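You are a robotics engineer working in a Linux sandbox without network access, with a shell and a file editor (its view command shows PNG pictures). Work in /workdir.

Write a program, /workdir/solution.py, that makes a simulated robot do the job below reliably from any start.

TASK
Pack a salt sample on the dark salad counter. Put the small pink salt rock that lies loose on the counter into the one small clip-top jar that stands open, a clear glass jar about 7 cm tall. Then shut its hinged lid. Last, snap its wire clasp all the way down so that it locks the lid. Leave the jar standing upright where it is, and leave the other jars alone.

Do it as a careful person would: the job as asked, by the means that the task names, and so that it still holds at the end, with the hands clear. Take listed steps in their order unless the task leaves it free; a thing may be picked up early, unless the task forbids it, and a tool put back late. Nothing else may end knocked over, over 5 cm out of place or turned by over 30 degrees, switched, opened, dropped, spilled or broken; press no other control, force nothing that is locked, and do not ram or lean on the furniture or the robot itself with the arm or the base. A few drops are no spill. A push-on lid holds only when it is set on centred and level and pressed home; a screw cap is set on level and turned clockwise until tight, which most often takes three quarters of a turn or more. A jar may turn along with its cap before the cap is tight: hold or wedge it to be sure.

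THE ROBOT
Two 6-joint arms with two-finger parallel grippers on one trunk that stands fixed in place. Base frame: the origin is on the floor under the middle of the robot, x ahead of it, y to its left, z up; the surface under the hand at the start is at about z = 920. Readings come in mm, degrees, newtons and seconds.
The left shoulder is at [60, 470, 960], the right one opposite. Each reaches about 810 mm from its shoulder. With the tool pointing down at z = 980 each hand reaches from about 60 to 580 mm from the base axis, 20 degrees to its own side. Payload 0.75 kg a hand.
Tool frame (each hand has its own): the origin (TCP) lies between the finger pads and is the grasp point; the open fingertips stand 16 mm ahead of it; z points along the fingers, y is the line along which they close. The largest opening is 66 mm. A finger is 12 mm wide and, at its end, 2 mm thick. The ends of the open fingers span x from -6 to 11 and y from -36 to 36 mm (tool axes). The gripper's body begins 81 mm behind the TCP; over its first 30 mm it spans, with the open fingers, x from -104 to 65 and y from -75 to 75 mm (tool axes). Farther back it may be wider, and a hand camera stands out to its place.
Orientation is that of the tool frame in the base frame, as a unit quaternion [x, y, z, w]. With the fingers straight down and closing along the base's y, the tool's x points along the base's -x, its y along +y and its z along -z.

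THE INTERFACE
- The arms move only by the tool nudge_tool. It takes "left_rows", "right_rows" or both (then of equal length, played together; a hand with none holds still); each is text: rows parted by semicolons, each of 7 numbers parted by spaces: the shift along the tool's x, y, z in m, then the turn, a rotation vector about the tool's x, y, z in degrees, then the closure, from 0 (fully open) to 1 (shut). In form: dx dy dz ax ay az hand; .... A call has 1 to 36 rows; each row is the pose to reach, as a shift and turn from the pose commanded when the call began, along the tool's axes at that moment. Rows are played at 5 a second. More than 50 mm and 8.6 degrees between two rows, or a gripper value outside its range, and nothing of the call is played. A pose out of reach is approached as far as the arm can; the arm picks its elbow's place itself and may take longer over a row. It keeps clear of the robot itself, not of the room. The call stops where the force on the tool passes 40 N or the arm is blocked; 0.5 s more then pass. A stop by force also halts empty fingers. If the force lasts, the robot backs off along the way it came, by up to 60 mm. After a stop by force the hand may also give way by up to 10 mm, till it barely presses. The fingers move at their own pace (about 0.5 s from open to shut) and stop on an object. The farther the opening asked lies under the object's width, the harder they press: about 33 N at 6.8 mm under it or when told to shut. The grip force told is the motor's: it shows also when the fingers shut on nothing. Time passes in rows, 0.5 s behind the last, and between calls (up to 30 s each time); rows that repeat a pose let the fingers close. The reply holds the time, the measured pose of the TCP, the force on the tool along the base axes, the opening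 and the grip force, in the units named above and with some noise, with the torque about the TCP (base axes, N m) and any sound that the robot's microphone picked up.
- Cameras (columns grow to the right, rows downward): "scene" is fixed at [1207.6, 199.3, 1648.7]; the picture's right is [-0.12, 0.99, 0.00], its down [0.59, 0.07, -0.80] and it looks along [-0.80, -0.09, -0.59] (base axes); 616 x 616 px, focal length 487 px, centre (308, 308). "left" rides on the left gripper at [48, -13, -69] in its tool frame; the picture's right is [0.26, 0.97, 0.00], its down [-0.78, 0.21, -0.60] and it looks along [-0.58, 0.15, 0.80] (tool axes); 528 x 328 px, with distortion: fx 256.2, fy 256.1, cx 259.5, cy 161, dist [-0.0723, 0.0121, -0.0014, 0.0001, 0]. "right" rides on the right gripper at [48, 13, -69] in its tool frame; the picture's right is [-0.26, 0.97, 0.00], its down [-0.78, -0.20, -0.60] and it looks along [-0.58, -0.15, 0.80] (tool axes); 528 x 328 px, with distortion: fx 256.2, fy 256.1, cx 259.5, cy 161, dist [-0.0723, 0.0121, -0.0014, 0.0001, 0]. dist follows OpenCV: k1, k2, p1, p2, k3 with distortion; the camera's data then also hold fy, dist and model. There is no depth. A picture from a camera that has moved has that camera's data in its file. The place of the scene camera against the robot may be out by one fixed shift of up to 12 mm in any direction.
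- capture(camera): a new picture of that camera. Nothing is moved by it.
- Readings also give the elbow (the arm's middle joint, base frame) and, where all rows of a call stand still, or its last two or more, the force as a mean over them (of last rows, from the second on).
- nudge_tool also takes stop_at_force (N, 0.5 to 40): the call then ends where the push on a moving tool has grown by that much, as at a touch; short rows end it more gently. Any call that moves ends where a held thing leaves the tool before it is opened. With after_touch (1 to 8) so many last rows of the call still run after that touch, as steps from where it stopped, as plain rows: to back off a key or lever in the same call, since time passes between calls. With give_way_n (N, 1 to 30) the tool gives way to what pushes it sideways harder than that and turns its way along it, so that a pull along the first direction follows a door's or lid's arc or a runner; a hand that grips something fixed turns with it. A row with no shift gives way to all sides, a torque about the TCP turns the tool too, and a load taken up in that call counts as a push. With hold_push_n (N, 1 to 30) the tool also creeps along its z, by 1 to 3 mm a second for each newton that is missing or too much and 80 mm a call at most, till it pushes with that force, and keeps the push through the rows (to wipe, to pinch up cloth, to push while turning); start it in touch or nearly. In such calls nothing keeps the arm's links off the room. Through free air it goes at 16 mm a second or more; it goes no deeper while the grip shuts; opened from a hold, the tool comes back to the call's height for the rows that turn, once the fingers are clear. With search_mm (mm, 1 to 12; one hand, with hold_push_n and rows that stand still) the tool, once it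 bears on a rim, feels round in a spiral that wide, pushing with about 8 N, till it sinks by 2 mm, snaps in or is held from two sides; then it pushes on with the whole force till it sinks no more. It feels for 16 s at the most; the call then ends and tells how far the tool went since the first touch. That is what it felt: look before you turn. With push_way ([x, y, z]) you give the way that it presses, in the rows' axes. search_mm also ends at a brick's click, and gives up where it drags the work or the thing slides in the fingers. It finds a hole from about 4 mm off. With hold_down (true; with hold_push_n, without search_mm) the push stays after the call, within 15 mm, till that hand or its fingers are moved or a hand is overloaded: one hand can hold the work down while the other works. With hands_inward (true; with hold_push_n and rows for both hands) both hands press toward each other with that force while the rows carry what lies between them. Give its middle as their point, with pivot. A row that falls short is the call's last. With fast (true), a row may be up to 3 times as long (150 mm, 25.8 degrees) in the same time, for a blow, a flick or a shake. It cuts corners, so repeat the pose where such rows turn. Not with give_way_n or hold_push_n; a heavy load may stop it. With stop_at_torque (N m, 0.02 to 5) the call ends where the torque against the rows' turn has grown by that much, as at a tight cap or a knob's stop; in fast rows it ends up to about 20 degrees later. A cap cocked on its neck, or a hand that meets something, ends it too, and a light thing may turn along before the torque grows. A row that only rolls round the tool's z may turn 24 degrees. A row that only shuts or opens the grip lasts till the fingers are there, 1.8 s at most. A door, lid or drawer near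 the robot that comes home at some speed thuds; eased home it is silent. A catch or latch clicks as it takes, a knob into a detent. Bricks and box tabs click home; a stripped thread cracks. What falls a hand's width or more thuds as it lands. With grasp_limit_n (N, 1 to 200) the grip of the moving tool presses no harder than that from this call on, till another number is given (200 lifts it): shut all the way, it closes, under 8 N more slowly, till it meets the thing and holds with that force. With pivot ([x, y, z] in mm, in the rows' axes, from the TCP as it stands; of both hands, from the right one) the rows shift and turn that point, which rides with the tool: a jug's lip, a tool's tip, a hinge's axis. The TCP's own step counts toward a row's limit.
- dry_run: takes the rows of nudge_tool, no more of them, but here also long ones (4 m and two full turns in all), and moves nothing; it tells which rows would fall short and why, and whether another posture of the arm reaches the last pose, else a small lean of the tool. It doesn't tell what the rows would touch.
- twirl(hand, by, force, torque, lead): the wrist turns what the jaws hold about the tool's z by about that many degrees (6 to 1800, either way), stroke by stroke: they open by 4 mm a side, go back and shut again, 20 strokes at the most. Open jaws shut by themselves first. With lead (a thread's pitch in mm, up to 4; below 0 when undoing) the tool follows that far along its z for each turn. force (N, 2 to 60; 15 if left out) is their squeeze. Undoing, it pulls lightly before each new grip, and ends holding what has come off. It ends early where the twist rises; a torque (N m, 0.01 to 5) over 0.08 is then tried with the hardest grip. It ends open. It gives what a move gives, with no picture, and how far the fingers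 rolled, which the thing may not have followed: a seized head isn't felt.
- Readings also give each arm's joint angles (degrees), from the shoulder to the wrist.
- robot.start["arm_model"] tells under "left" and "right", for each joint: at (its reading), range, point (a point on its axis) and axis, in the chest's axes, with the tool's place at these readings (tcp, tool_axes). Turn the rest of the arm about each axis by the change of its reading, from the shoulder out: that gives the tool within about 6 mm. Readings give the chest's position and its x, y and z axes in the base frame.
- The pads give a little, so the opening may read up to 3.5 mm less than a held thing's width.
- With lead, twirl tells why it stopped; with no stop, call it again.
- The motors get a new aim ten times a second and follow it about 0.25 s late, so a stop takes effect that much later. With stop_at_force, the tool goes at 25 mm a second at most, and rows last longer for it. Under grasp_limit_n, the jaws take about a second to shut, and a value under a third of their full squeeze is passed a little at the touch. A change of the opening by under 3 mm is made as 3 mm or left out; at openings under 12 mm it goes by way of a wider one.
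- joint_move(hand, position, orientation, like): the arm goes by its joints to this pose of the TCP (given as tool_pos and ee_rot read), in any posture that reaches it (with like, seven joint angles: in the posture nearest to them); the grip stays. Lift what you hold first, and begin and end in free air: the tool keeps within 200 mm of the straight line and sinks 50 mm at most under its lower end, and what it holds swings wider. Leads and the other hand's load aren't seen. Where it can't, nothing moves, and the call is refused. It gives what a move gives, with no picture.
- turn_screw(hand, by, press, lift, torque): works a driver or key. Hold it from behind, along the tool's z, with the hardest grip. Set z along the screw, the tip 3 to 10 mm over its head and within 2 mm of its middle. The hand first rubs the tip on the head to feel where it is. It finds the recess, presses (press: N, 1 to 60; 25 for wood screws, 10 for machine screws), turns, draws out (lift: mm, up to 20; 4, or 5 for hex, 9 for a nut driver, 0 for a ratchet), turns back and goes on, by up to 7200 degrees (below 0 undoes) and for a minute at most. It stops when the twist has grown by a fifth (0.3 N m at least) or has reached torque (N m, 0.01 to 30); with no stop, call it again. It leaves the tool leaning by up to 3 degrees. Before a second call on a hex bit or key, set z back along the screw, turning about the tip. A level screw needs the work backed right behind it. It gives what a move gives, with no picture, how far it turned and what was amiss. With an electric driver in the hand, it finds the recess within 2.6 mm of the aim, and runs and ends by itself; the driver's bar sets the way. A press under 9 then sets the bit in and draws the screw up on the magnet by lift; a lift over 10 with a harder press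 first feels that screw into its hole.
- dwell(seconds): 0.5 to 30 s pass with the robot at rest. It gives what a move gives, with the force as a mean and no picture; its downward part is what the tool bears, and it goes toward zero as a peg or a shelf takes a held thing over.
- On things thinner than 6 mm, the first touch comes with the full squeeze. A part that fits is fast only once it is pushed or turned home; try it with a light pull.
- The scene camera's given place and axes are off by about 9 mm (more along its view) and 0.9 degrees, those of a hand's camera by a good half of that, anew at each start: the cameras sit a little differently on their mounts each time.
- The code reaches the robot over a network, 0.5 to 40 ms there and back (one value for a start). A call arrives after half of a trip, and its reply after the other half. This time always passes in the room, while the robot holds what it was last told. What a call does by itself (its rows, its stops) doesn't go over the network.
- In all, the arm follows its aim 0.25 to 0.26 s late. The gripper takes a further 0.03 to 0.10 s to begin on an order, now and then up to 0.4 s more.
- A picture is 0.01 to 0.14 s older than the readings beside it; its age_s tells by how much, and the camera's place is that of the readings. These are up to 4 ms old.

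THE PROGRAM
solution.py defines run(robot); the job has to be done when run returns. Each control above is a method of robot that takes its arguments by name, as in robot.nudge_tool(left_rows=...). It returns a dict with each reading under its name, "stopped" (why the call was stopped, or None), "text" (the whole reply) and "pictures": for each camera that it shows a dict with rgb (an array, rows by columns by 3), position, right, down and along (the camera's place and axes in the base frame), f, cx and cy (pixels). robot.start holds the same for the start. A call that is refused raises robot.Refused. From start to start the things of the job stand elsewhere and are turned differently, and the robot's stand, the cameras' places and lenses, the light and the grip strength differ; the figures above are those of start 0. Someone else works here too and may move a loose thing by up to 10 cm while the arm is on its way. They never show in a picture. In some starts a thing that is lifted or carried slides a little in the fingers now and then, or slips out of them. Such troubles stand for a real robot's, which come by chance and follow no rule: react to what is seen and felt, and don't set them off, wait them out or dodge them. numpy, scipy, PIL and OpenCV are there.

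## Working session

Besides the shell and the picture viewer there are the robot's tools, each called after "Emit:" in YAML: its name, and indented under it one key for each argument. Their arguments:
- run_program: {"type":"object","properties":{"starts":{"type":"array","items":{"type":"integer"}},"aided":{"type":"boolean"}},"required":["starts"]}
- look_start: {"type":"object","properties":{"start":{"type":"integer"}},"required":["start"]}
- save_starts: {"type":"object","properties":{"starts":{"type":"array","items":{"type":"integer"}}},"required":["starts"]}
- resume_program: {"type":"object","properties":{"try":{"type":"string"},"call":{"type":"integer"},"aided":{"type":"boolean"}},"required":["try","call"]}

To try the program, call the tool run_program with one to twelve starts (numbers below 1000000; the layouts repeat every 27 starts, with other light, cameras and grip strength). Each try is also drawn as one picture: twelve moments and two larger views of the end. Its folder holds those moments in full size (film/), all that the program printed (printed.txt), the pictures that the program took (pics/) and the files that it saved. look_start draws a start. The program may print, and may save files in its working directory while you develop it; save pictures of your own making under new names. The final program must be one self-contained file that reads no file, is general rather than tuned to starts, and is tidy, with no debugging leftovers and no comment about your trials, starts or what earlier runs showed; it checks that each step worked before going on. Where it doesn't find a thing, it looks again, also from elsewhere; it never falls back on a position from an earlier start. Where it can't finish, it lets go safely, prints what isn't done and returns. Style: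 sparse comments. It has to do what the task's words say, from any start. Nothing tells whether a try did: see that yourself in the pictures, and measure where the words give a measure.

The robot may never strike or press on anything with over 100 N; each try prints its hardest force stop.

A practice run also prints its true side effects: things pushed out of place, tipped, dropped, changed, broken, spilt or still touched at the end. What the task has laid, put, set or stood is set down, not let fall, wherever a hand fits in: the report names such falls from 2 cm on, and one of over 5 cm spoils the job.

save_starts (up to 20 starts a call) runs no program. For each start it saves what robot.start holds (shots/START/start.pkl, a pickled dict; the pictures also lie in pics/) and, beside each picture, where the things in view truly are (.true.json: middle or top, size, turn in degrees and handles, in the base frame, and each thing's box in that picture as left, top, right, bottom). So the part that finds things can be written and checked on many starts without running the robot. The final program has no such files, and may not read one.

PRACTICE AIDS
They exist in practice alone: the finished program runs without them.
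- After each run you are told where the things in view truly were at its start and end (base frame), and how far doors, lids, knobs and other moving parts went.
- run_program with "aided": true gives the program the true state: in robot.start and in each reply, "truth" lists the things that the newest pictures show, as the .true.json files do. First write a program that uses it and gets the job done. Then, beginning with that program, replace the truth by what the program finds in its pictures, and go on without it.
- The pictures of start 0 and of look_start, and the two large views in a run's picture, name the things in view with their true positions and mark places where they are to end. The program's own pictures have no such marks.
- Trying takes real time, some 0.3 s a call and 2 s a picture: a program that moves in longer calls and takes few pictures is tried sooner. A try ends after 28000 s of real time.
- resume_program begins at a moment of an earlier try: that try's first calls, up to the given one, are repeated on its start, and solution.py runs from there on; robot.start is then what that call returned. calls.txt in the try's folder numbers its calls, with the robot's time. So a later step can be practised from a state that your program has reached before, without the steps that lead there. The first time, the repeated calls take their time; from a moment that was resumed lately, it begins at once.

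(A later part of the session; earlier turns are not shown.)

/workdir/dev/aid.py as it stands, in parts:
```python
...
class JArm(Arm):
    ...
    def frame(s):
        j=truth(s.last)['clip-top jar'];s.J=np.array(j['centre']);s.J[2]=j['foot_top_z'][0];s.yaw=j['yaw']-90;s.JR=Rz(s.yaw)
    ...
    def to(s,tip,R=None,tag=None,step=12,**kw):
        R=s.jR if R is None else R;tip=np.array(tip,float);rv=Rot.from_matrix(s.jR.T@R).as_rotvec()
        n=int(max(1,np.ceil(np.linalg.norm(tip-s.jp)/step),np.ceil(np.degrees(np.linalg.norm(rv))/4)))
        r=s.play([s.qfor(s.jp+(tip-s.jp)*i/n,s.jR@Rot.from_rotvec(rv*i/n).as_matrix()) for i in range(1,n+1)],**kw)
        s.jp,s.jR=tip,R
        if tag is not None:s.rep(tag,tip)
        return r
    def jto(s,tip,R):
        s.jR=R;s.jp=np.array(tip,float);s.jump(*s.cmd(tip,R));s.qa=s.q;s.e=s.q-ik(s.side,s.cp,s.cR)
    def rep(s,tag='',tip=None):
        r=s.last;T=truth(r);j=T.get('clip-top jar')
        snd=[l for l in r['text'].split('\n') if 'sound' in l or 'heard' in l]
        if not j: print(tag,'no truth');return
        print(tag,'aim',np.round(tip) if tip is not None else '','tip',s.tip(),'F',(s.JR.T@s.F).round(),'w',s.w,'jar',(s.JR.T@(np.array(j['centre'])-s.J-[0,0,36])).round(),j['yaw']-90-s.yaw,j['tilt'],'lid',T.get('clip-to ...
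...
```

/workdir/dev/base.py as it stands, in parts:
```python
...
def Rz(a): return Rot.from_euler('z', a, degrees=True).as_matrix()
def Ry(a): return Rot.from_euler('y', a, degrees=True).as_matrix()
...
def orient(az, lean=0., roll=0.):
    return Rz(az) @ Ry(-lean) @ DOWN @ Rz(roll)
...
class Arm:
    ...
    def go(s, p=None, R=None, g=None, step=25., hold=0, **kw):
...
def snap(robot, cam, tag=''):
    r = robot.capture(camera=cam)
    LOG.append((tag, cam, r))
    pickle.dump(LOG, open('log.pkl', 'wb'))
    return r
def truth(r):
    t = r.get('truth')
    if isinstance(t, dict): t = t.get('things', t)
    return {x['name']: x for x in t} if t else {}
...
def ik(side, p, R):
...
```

Emit:
resume_program:
  try: "013_start2"
  call: 15
  aided: true

```text
start 2: the program ran to its end; ended at 59 s after 28 calls; force stops 0; side effects: none; picture: runs/014_start2/film.png
truly, at the start (base frame, mm): small pink salt rock middle [577.0, -9.0, 939.0], turned 179.0 degrees; clip-top jar middle [480.0, -112.0, 960.0], turned -64.0 degrees; clip-top jar lid middle [535.0, -86.0, 1025.0], turned to 125.0 degrees (shut 0.0, open 125.0); clip-top jar clasp middle [429.0, -137.0, 962.0], turned to 100.0 degrees (shut 0.0, open 100.0)
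truly, at the end (base frame, mm): small pink salt rock middle [577.0, -9.0, 939.0], turned 179.0 degrees; clip-top jar middle [472.0, -118.0, 960.0], turned -58.0 degrees; clip-top jar lid middle [472.0, -118.0, 1003.0], turned to -0.0 degrees (shut 0.0, open 125.0); clip-top jar clasp middle [435.0, -142.0, 990.0], turned to 7.2 degrees (shut 0.0, open 100.0)
truly, parts that move: clip-top jar lid turns from 0 (shut) to 125 (open) degrees: 125 at the start, -0 to 125 on the way, -0 at the end; clip-top jar clasp turns from 0 (shut) to 100 (open) degrees: 100 at the start, 5.5 to 100 on the way, 7.2 at the end
pinch aim [48.  0. 36.] tip [47.2 -0.1 37.7] F [12.  4.  2.] w 19.1 jar [-0. -1.  0.] 0.0 0 lid -0.0 clasp 100.0 
tw 90 aim [50.  0. 38.] tip [49.5 -0.1 39.2] F [14.  5. -1.] w 19.1 jar [0. 0. 0.] 0.0 0 lid -0.0 clasp 90.5 
tw 80 aim [51.  0. 40.] tip [50.4 -0.2 41.4] F [13.  5. -3.] w 19.1 jar [0. 0. 0.] 0.0 0 lid -0.0 clasp 80.5 
tw 70 aim [52.  0. 43.] tip [51.5 -0.7 44.2] F [14.  5. -4.] w 19.1 jar [0. 0. 0.] 0.0 0 lid -0.0 clasp 70.4 
tw 60 aim [52.  0. 45.] tip [51.8 -1.3 46.8] F [15.  4. -6.] w 19.1 jar [ 1. -0.  0.] 0.0 1 lid -0.0 clasp 60.5 
tw 50 aim [52.  0. 48.] tip [51.7 -1.  49.4] F [18.  5. -6.] w 19.1 jar [ 1. -0.  1.] 0.0 1 lid -0.0 clasp 50.8 
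tw 40 aim [51.  0. 51.] tip [51.7 -0.5 52. ] F [22.  7. -7.] w 19.1 jar [1. 0. 1.] 0.0 1 lid -0.0 clasp 41.3 
open aim  tip [51.5 -0.9 52.5] F [21.  5. -8.] w 33.1 jar [2. 0. 0.] 0.0 0 lid -0.0 clasp 41.3 
pinch aim [44.  0. 54.] tip [44.4 -1.1 53.6] F [-10.  -6.  -0.] w 19.1 jar [ 3. -1.  0.] 0.0 0 lid -0.0 clasp 41.1 
tw 35 aim [43.  0. 54.] tip [43.2  0.7 54.4] F [13.  5. -3.] w 19.1 jar [2. 1. 0.] 0.0 0 lid -0.0 clasp 35.7 
tw 30 aim [42.  0. 55.] tip [43.   0.  55.4] F [11.  4. -2.] w 19.1 jar [3. 1. 1.] -1.0 1 lid -0.0 clasp 30.9 
tw 25 aim [42.  0. 55.] tip [41.9 -0.6 55.2] F [14.  5. -4.] w 19.1 jar [1. 0. 0.] -1.0 1 lid -0.0 clasp 25.6 
tw 20 aim [41.  0. 55.] tip [41.3 -0.7 55.9] F [15.  5. -4.] w 19.1 jar [2. 0. 1.] -1.0 1 lid -0.0 clasp 21.1 
tw 15 aim [40.  0. 56.] tip [40.9 -1.4 55.9] F [14.  5. -5.] w 19.1 jar [2. 0. 1.] -1.0 1 lid -0.0 clasp 15.8 
tw 10 aim [39.  0. 56.] tip [39.3 -0.7 56.5] F [16.  4. -6.] w 19.1 jar [1. 0. 1.] 0.0 1 lid -0.0 clasp 11.5 
tw 5 aim [38.  0. 56.] tip [38.  -0.8 57. ] F [16.  6. -5.] w 19.1 jar [1. 0. 1.] 0.0 2 lid -0.0 clasp 6.8 
tw 0 aim [37.  0. 56.] tip [36.5 -0.5 58.7] F [17.  5. -5.] w 19.1 jar [0. 0. 2.] 0.0 3 lid -0.0 clasp 5.5 
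tw -5 aim [36.  0. 56.] tip [35.8 -0.1 59.1] F [19.  6. -4.] w 19.1 jar [-1.  0.  2.] 0.0 4 lid -0.0 clasp 5.5 
tw -10 aim [36.  0. 56.] tip [34.3  0.3 60.9] F [19.  5. -3.] w 19.1 jar [-2.  1.  3.] 0.0 6 lid -0.0 clasp 6.3 
open aim  tip [34.4  0.5 60.8] F [-13.  -3.   8.] w 32.9 jar [-1.  2.  1.] 7.0 2 lid -0.0 clasp 7.2 
away aim [ 80.   0. 115.] tip [ 80.6  -0.3 114.4] F [-18.  -7.   7.] w 32.9 jar [-2.  1.  0.] 6.0 0 lid -0.0 clasp 7.2
```

```bash
cd /workdir
cat dev/base.py dev/aid.py > solution.py; cat >> solution.py <<'EOF'
def run(robot):
    a=JArm(robot,'right',480)
    a.jto([90,0,110],orient(180,50))
    def pose(ang,lean0=55):
        d=100-ang;return np.array([37.3,0,46.])+Ry(-d)@[11,0,-10],Ry(-d)@orient(180,lean0)
    p,R=pose(100)
    a.to(p-R[:,2]*25,R);a.to(p,hold=2);a.to(p,g=1,hold=4)
    for ang in range(90,39,-10):
        a.to(*pose(ang))
    a.go(g=.5,hold=2);a.rep('open');a.frame()
    def pose(ang):
        return np.array([37.3,0,46.])+Ry(ang)@[1,0,15],orient(180,ang+30)
    p,R=pose(41)
    a.to(p,R,hold=2);a.to(p,g=1,hold=4,tag='pinch');snap(robot,'right')
    for ang in (30,20,15,10,5,0,-5,-10,-15,-20,-25):
        a.to(*pose(ang),tag='tw %d'%ang)
    a.to(*pose(0),tag='back');snap(robot,'right')
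    a.go(g=.5,hold=2);a.rep('open')
    a.to([80,0,115],orient(180,15),tag='away');snap(robot,'right')
EOF
python3 dev/mock.py 2 2>&1 | tail -3
```

```text
mock ok
```

Emit:
resume_program:
  try: "013_start2"
  call: 15
  aided: true

```text
start 2: the program ran to its end; ended at 64 s after 30 calls; force stops 0; side effects: none; picture: runs/015_start2/film.png
truly, at the start (base frame, mm): small pink salt rock middle [577.0, -9.0, 939.0], turned 179.0 degrees; clip-top jar middle [480.0, -112.0, 960.0], turned -64.0 degrees; clip-top jar lid middle [535.0, -86.0, 1025.0], turned to 125.0 degrees (shut 0.0, open 125.0); clip-top jar clasp middle [429.0, -137.0, 962.0], turned to 100.0 degrees (shut 0.0, open 100.0)
truly, at the end (base frame, mm): small pink salt rock middle [577.0, -9.0, 939.0], turned 179.0 degrees; clip-top jar middle [478.0, -115.0, 960.0], turned -64.0 degrees; clip-top jar lid middle [478.0, -115.0, 1003.0], turned to -0.0 degrees (shut 0.0, open 125.0); clip-top jar clasp middle [431.0, -138.0, 986.0], turned to 31.4 degrees (shut 0.0, open 100.0)
truly, parts that move: clip-top jar lid turns from 0 (shut) to 125 (open) degrees: 125 at the start, -0 to 125 on the way, -0 at the end; clip-top jar clasp turns from 0 (shut) to 100 (open) degrees: 100 at the start, 5 to 100 on the way, 31.4 at the end
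open aim  tip [51.6 -0.1 52. ] F [12.  3. -3.] w 33.1 jar [2. 0. 0.] 0.0 0 lid -0.0 clasp 41.2 
pinch aim [48.  0. 57.] tip [49.3  0.2 56.5] F [-3.  1.  6.] w 19.1 jar [0. 0. 0.] 0.0 0 lid -0.0 clasp 41.2 
tw 30 aim [46.  0. 58.] tip [45.6  0.5 58.5] F [ 0. -2. -8.] w 19.1 jar [-2. -0.  0.] 0.0 0 lid -0.0 clasp 30.9 
tw 20 aim [43.  0. 60.] tip [44.5  0.2 60.5] F [11.  6. -2.] w 19.1 jar [-1.  0.  0.] 0.0 1 lid -0.0 clasp 21.4 
tw 15 aim [42.  0. 60.] tip [42.5 -0.4 60.9] F [13.  5. -4.] w 19.1 jar [-2. -0.  0.] 0.0 0 lid -0.0 clasp 16.5 
tw 10 aim [41.  0. 61.] tip [41.1 -0.4 61.2] F [13.  6. -3.] w 19.1 jar [-2.  1.  0.] 0.0 0 lid -0.0 clasp 11.1 
tw 5 aim [40.  0. 61.] tip [39.8 -0.7 62.5] F [13.  5. -4.] w 19.1 jar [-2. -0.  0.] 0.0 1 lid -0.0 clasp 6.5 
tw 0 aim [38.  0. 61.] tip [37.5 -0.3 64.7] F [13.  4. -3.] w 19.1 jar [-3.  0.  1.] 0.0 3 lid -0.0 clasp 5.3 
tw -5 aim [37.  0. 61.] tip [36.5  0.  66.2] F [14.  4. -1.] w 19.1 jar [-4. -0.  2.] 0.0 4 lid -0.0 clasp 5.1 
tw -10 aim [36.  0. 61.] tip [35.2 -0.4 66. ] F [16.  4. -2.] w 19.1 jar [-7. -0.  2.] 0.0 4 lid -0.0 clasp 5.0 
tw -15 aim [34.  0. 61.] tip [34.  -1.  65.9] F [17.  5. -2.] w 19.1 jar [-8. -1.  2.] 0.0 4 lid -0.0 clasp 5.1 
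tw -20 aim [33.  0. 60.] tip [33.7 -0.6 65.1] F [15.  5. -2.] w 19.1 jar [-9. -0.  2.] 0.0 3 lid -0.0 clasp 5.0 
tw -25 aim [32.  0. 60.] tip [32.1 -0.6 64.9] F [19.  6. -5.] w 19.1 jar [-11.  -0.   2.] 0.0 3 lid -0.0 clasp 5.0 
back aim [38.  0. 61.] tip [39.4  0.4 58.1] F [-17.  -6.   1.] w 18.9 jar [-12.   1.   1.] 0.0 1 lid -0.0 clasp 31.3 
open aim  tip [39.4 -0.2 59. ] F [-14.  -6.   0.] w 32.9 jar [-11.   1.   0.] 0.0 0 lid -0.0 clasp 31.4 
away aim [ 80.   0. 115.] tip [ 81.4   0.3 115.9] F [13.  5. -7.] w 32.9 jar [-11.   1.   0.] 0.0 0 lid -0.0 clasp 31.4
```

```bash
cd /workdir
sed -n 25,33p runs/015_start2/calls.txt | tr '\n' ';'; cat dev/base.py dev/aid.py > solution.py; cat >> solution.py <<'EOF'
def run(robot):
    a=JArm(robot,'right',480)
    a.jto([90,0,110],orient(180,50))
    def pose(ang,lean0=55):
        d=100-ang;return np.array([37.3,0,46.])+Ry(-d)@[11,0,-10],Ry(-d)@orient(180,lean0)
    p,R=pose(100)
    a.to(p-R[:,2]*25,R);a.to(p,hold=2);a.to(p,g=1,hold=4)
    for ang in range(90,29,-10):
        a.to(*pose(ang))
    a.go(g=.5,hold=2);a.rep('open');a.frame()
    a.to([55,0,115],orient(180,10))
    tilt=20;R=orient(180,tilt,90 if a.q[6]<0 else -90)
    if ik(a.side,a.p,a.JR@R) is None or abs(ik(a.side,a.p,a.JR@R)[6]-a.q[6])>120:R=R@Rz(180)
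    w=58;c=np.array([-np.cos(np.radians(tilt)),0,np.sin(np.radians(tilt))])
    def mid(x,z,w):return np.array([x,0,z])-c*w/2
    a.to(mid(10,115,w),R,g=1-w/66.1)
    for z in (95,90,86,82,70,55,40):
        a.to(mid(10,z,w),tag='z%d'%z)
    snap(robot,'right')
    for f in (4,8,12,16,20,26,40):
        r=a.go(g=1,grasp_limit_n=f,hold=3);a.rep('f%d %.1f'%(f,r['right_gripper_force']))
        if truth(r)['clip-top jar clasp']['now']<1.5:break
    snap(robot,'right')
    a.go(g=1-(a.w+6)/66.1,hold=2);a.rep('open')
    a.to(mid(10,115,w),tag='away');snap(robot,'right')
EOF
python3 dev/mock.py 2 2>&1 | tail -3
```

```text
25 37.2 s nudge_tool;26 38.5 s nudge_tool;27 43.3 s nudge_tool;28 45.0 s nudge_tool;29 45.0 s capture;30 46.4 s nudge_tool;31 47.9 s nudge_tool;32 49.0 s nudge_tool;33 50.2 s nudge_tool;  File "<string>", line 119, in to
  File "<string>", line 101, in qfor
AssertionError: [50.5  0.  52.9]
```

Emit:
resume_program:
  try: "013_start2"
  call: 15
  aided: true

```text
start 2: the program ran to its end; ended at 71 s after 32 calls; force stops 0; side effects: none; picture: runs/016_start2/film.png
truly, at the start (base frame, mm): small pink salt rock middle [577.0, -9.0, 939.0], turned 179.0 degrees; clip-top jar middle [480.0, -112.0, 960.0], turned -64.0 degrees; clip-top jar lid middle [535.0, -86.0, 1025.0], turned to 125.0 degrees (shut 0.0, open 125.0); clip-top jar clasp middle [429.0, -137.0, 962.0], turned to 100.0 degrees (shut 0.0, open 100.0)
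truly, at the end (base frame, mm): small pink salt rock middle [577.0, -9.0, 939.0], turned 179.0 degrees; clip-top jar middle [475.0, -115.0, 960.0], turned -64.0 degrees; clip-top jar lid middle [475.0, -115.0, 1003.0], turned to -0.0 degrees (shut 0.0, open 125.0); clip-top jar clasp middle [437.0, -134.0, 991.0], turned to 0.0 degrees (shut 0.0, open 100.0)
truly, parts that move: clip-top jar lid turns from 0 (shut) to 125 (open) degrees: 125 at the start, -0 to 125 on the way, -0 at the end; clip-top jar clasp turns from 0 (shut) to 100 (open) degrees: 100 at the start, -0 to 100 on the way, 0 at the end
open aim  tip [49.4 -0.1 56.4] F [7. 2. 0.] w 33.1 jar [2. 0. 0.] 0.0 0 lid -0.0 clasp 36.0 
z95 aim [37.  0. 85.] tip [38.  -0.3 85.4] F [-7. -4.  6.] w 58.2 jar [0. 0. 0.] 0.0 0 lid -0.0 clasp 36.0 
z90 aim [37.  0. 80.] tip [37.3 -0.9 81.1] F [-4. -1.  6.] w 58.2 jar [0. 0. 0.] 0.0 0 lid -0.0 clasp 36.0 
z86 aim [37.  0. 76.] tip [37.9 -0.4 75.7] F [-4. -2.  6.] w 58.2 jar [0. 0. 0.] 0.0 0 lid -0.0 clasp 36.0 
z82 aim [37.  0. 72.] tip [37.1 -0.5 73. ] F [-8. -3. 11.] w 58.0 jar [-1.  0.  0.] 0.0 0 lid -0.0 clasp 36.0 
z70 aim [37.  0. 60.] tip [36.3 -0.2 72.6] F [-5. -4. 18.] w 58.0 jar [-1. -0.  0.] 0.0 0 lid -0.0 clasp 36.0 
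z55 aim [37.  0. 45.] tip [32.2 -0.4 71.5] F [-2. -3. 28.] w 58.2 jar [-4. -0.  0.] 0.0 0 lid -0.0 clasp 36.0 
z40 aim [37.  0. 30.] tip [28.8 -0.7 70.1] F [-2. -3. 37.] w 58.7 jar [-8. -1.  0.] 0.0 0 lid -0.0 clasp 36.0 
f4 4.9 aim  tip [27.1 -1.2 70.7] F [-6. -3. 34.] w 56.8 jar [-9. -1.  0.] 0.0 0 lid -0.0 clasp 36.0 
f8 5.6 aim  tip [26.6 -1.1 70.9] F [-2. -1. 31.] w 55.7 jar [-9. -1.  0.] 0.0 0 lid -0.0 clasp 36.0 
f12 9.3 aim  tip [25.1 -0.8 71.6] F [-1. -1. 29.] w 51.1 jar [-9. -1.  0.] 1.0 0 lid -0.0 clasp 32.0 
f16 10.1 aim  tip [23.4 -0.2 73. ] F [-8. -3. 32.] w 45.1 jar [-8. -1.  0.] 1.0 1 lid -0.0 clasp 17.3 
f20 17.6 aim  tip [22.6  0.  74.5] F [-8. -4. 33.] w 38.4 jar [-7. -1.  1.] 1.0 2 lid -0.0 clasp 4.8 
f26 26.3 aim  tip [22.5  0.3 75.2] F [-6. -1. 32.] w 35.9 jar [-7. -0.  1.] 1.0 3 lid -0.0 clasp -0.0  heard: click
open aim  tip [23.4 -0.5 72.9] F [-13.  -3.  32.] w 44.6 jar [-8. -1.  0.] 1.0 0 lid -0.0 clasp 0.0 
away aim [ 37.   0. 105.] tip [ 38.2   1.  117.1] F [ 9.  4. -7.] w 41.9 jar [-8. -1.  0.] 0.0 0 lid -0.0 clasp 0.0
```

```bash
cd /workdir && ls dev runs && cat dev/base.py dev/aid.py
```

```text
dev:
aid.py
base.py
finger.pkl
fit0.py
fit1.py
fit2.py
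fitfinger.py
mock.py
mont.py

runs:
003_start0
004_start0
004_start1
004_start10
004_start11
004_start2
004_start23
004_start7
004_start9
005_start0
006_start2
007_start19
007_start2
007_start29
008_start0
009_start0
010_start2
011_start2
012_start2
013_start2
014_start2
015_start2
016_start2
import pickle, time
import numpy as np
import cv2
from scipy.spatial.transform import Rotation as Rot

def Rz(a): return Rot.from_euler('z', a, degrees=True).as_matrix()
def Ry(a): return Rot.from_euler('y', a, degrees=True).as_matrix()
def Rx(a): return Rot.from_euler('x', a, degrees=True).as_matrix()
DOWN = np.diag([-1., 1., -1.])
def orient(az, lean=0., roll=0.):
    return Rz(az) @ Ry(-lean) @ DOWN @ Rz(roll)
np.set_printoptions(precision=1, suppress=True, linewidth=200)
LOG = []
class Arm:
    def __init__(s, robot, side):
        s.robot, s.side = robot, side
        s.read(robot.start)
        s.cp, s.cR = s.p.copy(), s.R.copy()
        s.grip = 0.
        s.sh = np.array([60., 470. if side == 'left' else -470., 960.])
    def read(s, r):
        s.last = r
        s.p = np.array(r[s.side + '_tool_pos'], float)
        s.R = Rot.from_quat(r[s.side + '_ee_rot']).as_matrix()
        s.F = np.array(r[s.side + '_ft_force']); s.w = r[s.side + '_grip_width']
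        s.q = np.array(r[s.side + '_joint angles'])
    def az(s, p): return np.degrees(np.arctan2(p[1] - s.sh[1], p[0] - s.sh[0]))
    def show(s, tag=''):
        r = s.last
        print(tag, s.side[0], 't%.1f' % r['t'], 'p', s.p, 'err', s.p - s.cp, 'rerr', Rot.from_matrix(s.R @ s.cR.T).as_rotvec(degrees=True), 'F', s.F, 'w', s.w, r[s.side + '_gripper_force'], r['stopped'] or '', r.get('sound', ''))
    def path(s, poses, **kw):
        rows = []
        for p, R, g in poses:
            d = s.cR.T @ (np.array(p) - s.cp) / 1000
            a = Rot.from_matrix(s.cR.T @ R).as_rotvec(degrees=True)
            rows.append(' '.join('%.6f' % v for v in (*d, *a, g)))
        r = s.robot.nudge_tool(**{s.side + '_rows': '; '.join(rows)}, **kw)
        s.read(r)
        s.cp, s.cR, s.grip = np.array(poses[-1][0], float), poses[-1][1], poses[-1][2]
        return r
    def go(s, p=None, R=None, g=None, step=25., hold=0, **kw):
        p = s.cp if p is None else np.array(p, float); R = s.cR if R is None else R; g = s.grip if g is None else g
        rv = Rot.from_matrix(s.cR.T @ R).as_rotvec()
        n = int(max(1, np.ceil(np.linalg.norm(p - s.cp) / step), np.ceil(np.degrees(np.linalg.norm(rv)) / 7)))
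        poses = [(s.cp + (p - s.cp) * i / n, s.cR @ Rot.from_rotvec(rv * i / n).as_matrix(), g) for i in range(1, n + 1)]
        poses += poses[-1:] * hold
        for i in range(0, len(poses), 36):
            r = s.path(poses[i:i + 36], **kw)
            if r['stopped']: break
        return r
    def jump(s, p, R):
        r = s.robot.joint_move(hand=s.side, position=[float(v) for v in p], orientation=Rot.from_matrix(R).as_quat().tolist())
        s.read(r); s.cp, s.cR = np.array(p, float), R
        return r
def snap(robot, cam, tag=''):
    r = robot.capture(camera=cam)
    LOG.append((tag, cam, r))
    pickle.dump(LOG, open('log.pkl', 'wb'))
    return r
def truth(r):
    t = r.get('truth')
    if isinstance(t, dict): t = t.get('things', t)
    return {x['name']: x for x in t} if t else {}
L1, L2, L3, OFF = 305.9, 300., 199.7, 11.23
def fk(side, q):
    s = -1 if side == 'left' else 1
    R = Rz(s * q[0]); p = np.array([60., -470. * s, 960.])
    p = p + R @ Ry(q[1] + OFF) @ [0, 0, L1]
    R = R @ Ry(q[1] + q[3]); p = p + R @ [0, 0, L2]
    R = R @ Rz(s * q[4]) @ Ry(q[5]) @ Rz(s * q[6])
    return p + R @ [0, 0, L3], R
def ik(side, p, R):
    s = -1 if side == 'left' else 1
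    w = np.array(p) - R[:, 2] * L3 - [60., -470. * s, 960.]
    d = np.linalg.norm(w)
    if d > L1 + L2 - 1: return None
    a1 = np.degrees(np.arctan2(w[1], w[0]))
    bend = 180 - np.degrees(np.arccos((L1**2 + L2**2 - d * d) / (2 * L1 * L2)))
    up = np.degrees(np.arctan2(np.hypot(w[0], w[1]), w[2]) - np.arccos((L1**2 + d * d - L2**2) / (2 * L1 * d)))
    M = (Rz(a1) @ Ry(up + bend)).T @ R
    a, b, c = Rot.from_matrix(M).as_euler('ZYZ', degrees=True)
    q = np.array([s * a1, up - OFF, 0, bend + OFF, s * a, b, s * c])
    if q[1] > 68 or q[5] > 123 or abs(q[6]) > 172 or abs(q[4]) > 172 or bend < 20: return None
    return q
DQ={(510,'left'):[-.4,.5,.2,.7,.6,.1],(469,'left'):[-.2,.8,-.7,0,.6,.6],(469,'right'):[1.3,.9,-.7,-3.5,-.2,1.2],(427,'left'):[.1,.3,-.4,.2,-.4,-5.5],(427,'right'):[-1.4,.4,-.5,1.6,3.1,-3.2],
(405,'left'):[-1,1.1,-1.1,1.2,3,-3.6],(405,'right'):[.4,.1,0,.2,-.4,-2.5],(480,'left'):[-.3,-.3,.3,1.2,-.5,.7],(480,'right'):[-1.2,.5,-.7,2.5,1.1,-.8],(429,'left'):[.2,-.3,.7,.9,-1.5,4.1],(429,'right'):[1.7,.2,0,-3.8,-1.3,-.2],
(403,'left'):[.8,-.1,.9,-1.6,-2.1,-2.1],(403,'right'):[1.1,.4,-.5,-2.2,-1,0],(466,'left'):[-.2,-.2,.3,1.2,-1,.6],(466,'right'):[-1.5,1.3,-1.5,1.7,3.3,-.1]}
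TIP=np.array([2.4,0,16.])
class JArm(Arm):
    def __init__(s,robot,side,key):
        super().__init__(robot,side);s.dq=np.insert(DQ[(key,side)],2,0);s.grip=float(np.clip(1-s.w/66.1,0,1));s.frame()
    def frame(s):
        j=truth(s.last)['clip-top jar'];s.J=np.array(j['centre']);s.J[2]=j['foot_top_z'][0];s.yaw=j['yaw']-90;s.JR=Rz(s.yaw)
    def cmd(s,tip,R):
        R=s.JR@R;p=s.J+s.JR@np.array(tip,float)-R@TIP;q=ik(s.side,p,R)
        assert q is not None,(tip,p)
        return fk(s.side,q-s.dq)
    def tip(s):
        p,R=fk(s.side,s.q+s.dq);p=p+s.p-fk(s.side,s.q)[0];return s.JR.T@(p+R@TIP-s.J)
    def qfor(s,tip,R):
        R=s.JR@R;q=ik(s.side,s.J+s.JR@np.array(tip,float)-R@TIP,R);assert q is not None,tip
        return q-s.dq
    def play(s,qs,g=None,hold=1,**kw):
        g=s.grip if g is None else g
        qc=ik(s.side,s.cp,s.cR);e=getattr(s,'e',s.q-qc);prev=getattr(s,'qa',s.q);poses=[]
        for q in qs:
            u=np.sin(np.radians(q[1]+OFF));d=q-prev
            t=np.where(d>0,[-.15,.1+.45*u,0,0,-.15,-.15,-.2],[.15,1.45+1.7*u,0,.85,.15,.3,.2])
            e=e+(t-e)*np.minimum(1,abs(d)/.2);prev=q;poses.append((*fk(s.side,q-e),g))
        s.e,s.qa=e,prev
        poses+=poses[-1:]*hold
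        for i in range(0,len(poses),36):
            r=s.path(poses[i:i+36],**kw)
            if r['stopped']:print('STOP',r['text'][:200]);break
        return r
    def to(s,tip,R=None,tag=None,step=12,**kw):
        R=s.jR if R is None else R;tip=np.array(tip,float);rv=Rot.from_matrix(s.jR.T@R).as_rotvec()
        n=int(max(1,np.ceil(np.linalg.norm(tip-s.jp)/step),np.ceil(np.degrees(np.linalg.norm(rv))/4)))
        r=s.play([s.qfor(s.jp+(tip-s.jp)*i/n,s.jR@Rot.from_rotvec(rv*i/n).as_matrix()) for i in range(1,n+1)],**kw)
        s.jp,s.jR=tip,R
        if tag is not None:s.rep(tag,tip)
        return r
    def jto(s,tip,R):
        s.jR=R;s.jp=np.array(tip,float);s.jump(*s.cmd(tip,R));s.qa=s.q;s.e=s.q-ik(s.side,s.cp,s.cR)
    def rep(s,tag='',tip=None):
        r=s.last;T=truth(r);j=T.get('clip-top jar')
        snd=[l for l in r['text'].split('\n') if 'sound' in l or 'heard' in l]
        if not j: print(tag,'no truth');return
        print(tag,'aim',np.round(tip) if tip is not None else '','tip',s.tip(),'F',(s.JR.T@s.F).round(),'w',s.w,'jar',(s.JR.T@(np.array(j['centre'])-s.J-[0,0,36])).round(),j['yaw']-90-s.yaw,j['tilt'],'lid',T.get('clip-top jar lid',{}).get('now'),'clasp',T.get('clip-top jar clasp',{}).get('now'),r['stopped'] or '',*snd)
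def lidpt(a,u,n): return np.array([-36,0,74.])+Ry(-a)@[u,0,n]
def clpt(a,u,n=0): return np.array([37.3,0,46.])+Ry(a)@[n,0,u]
```

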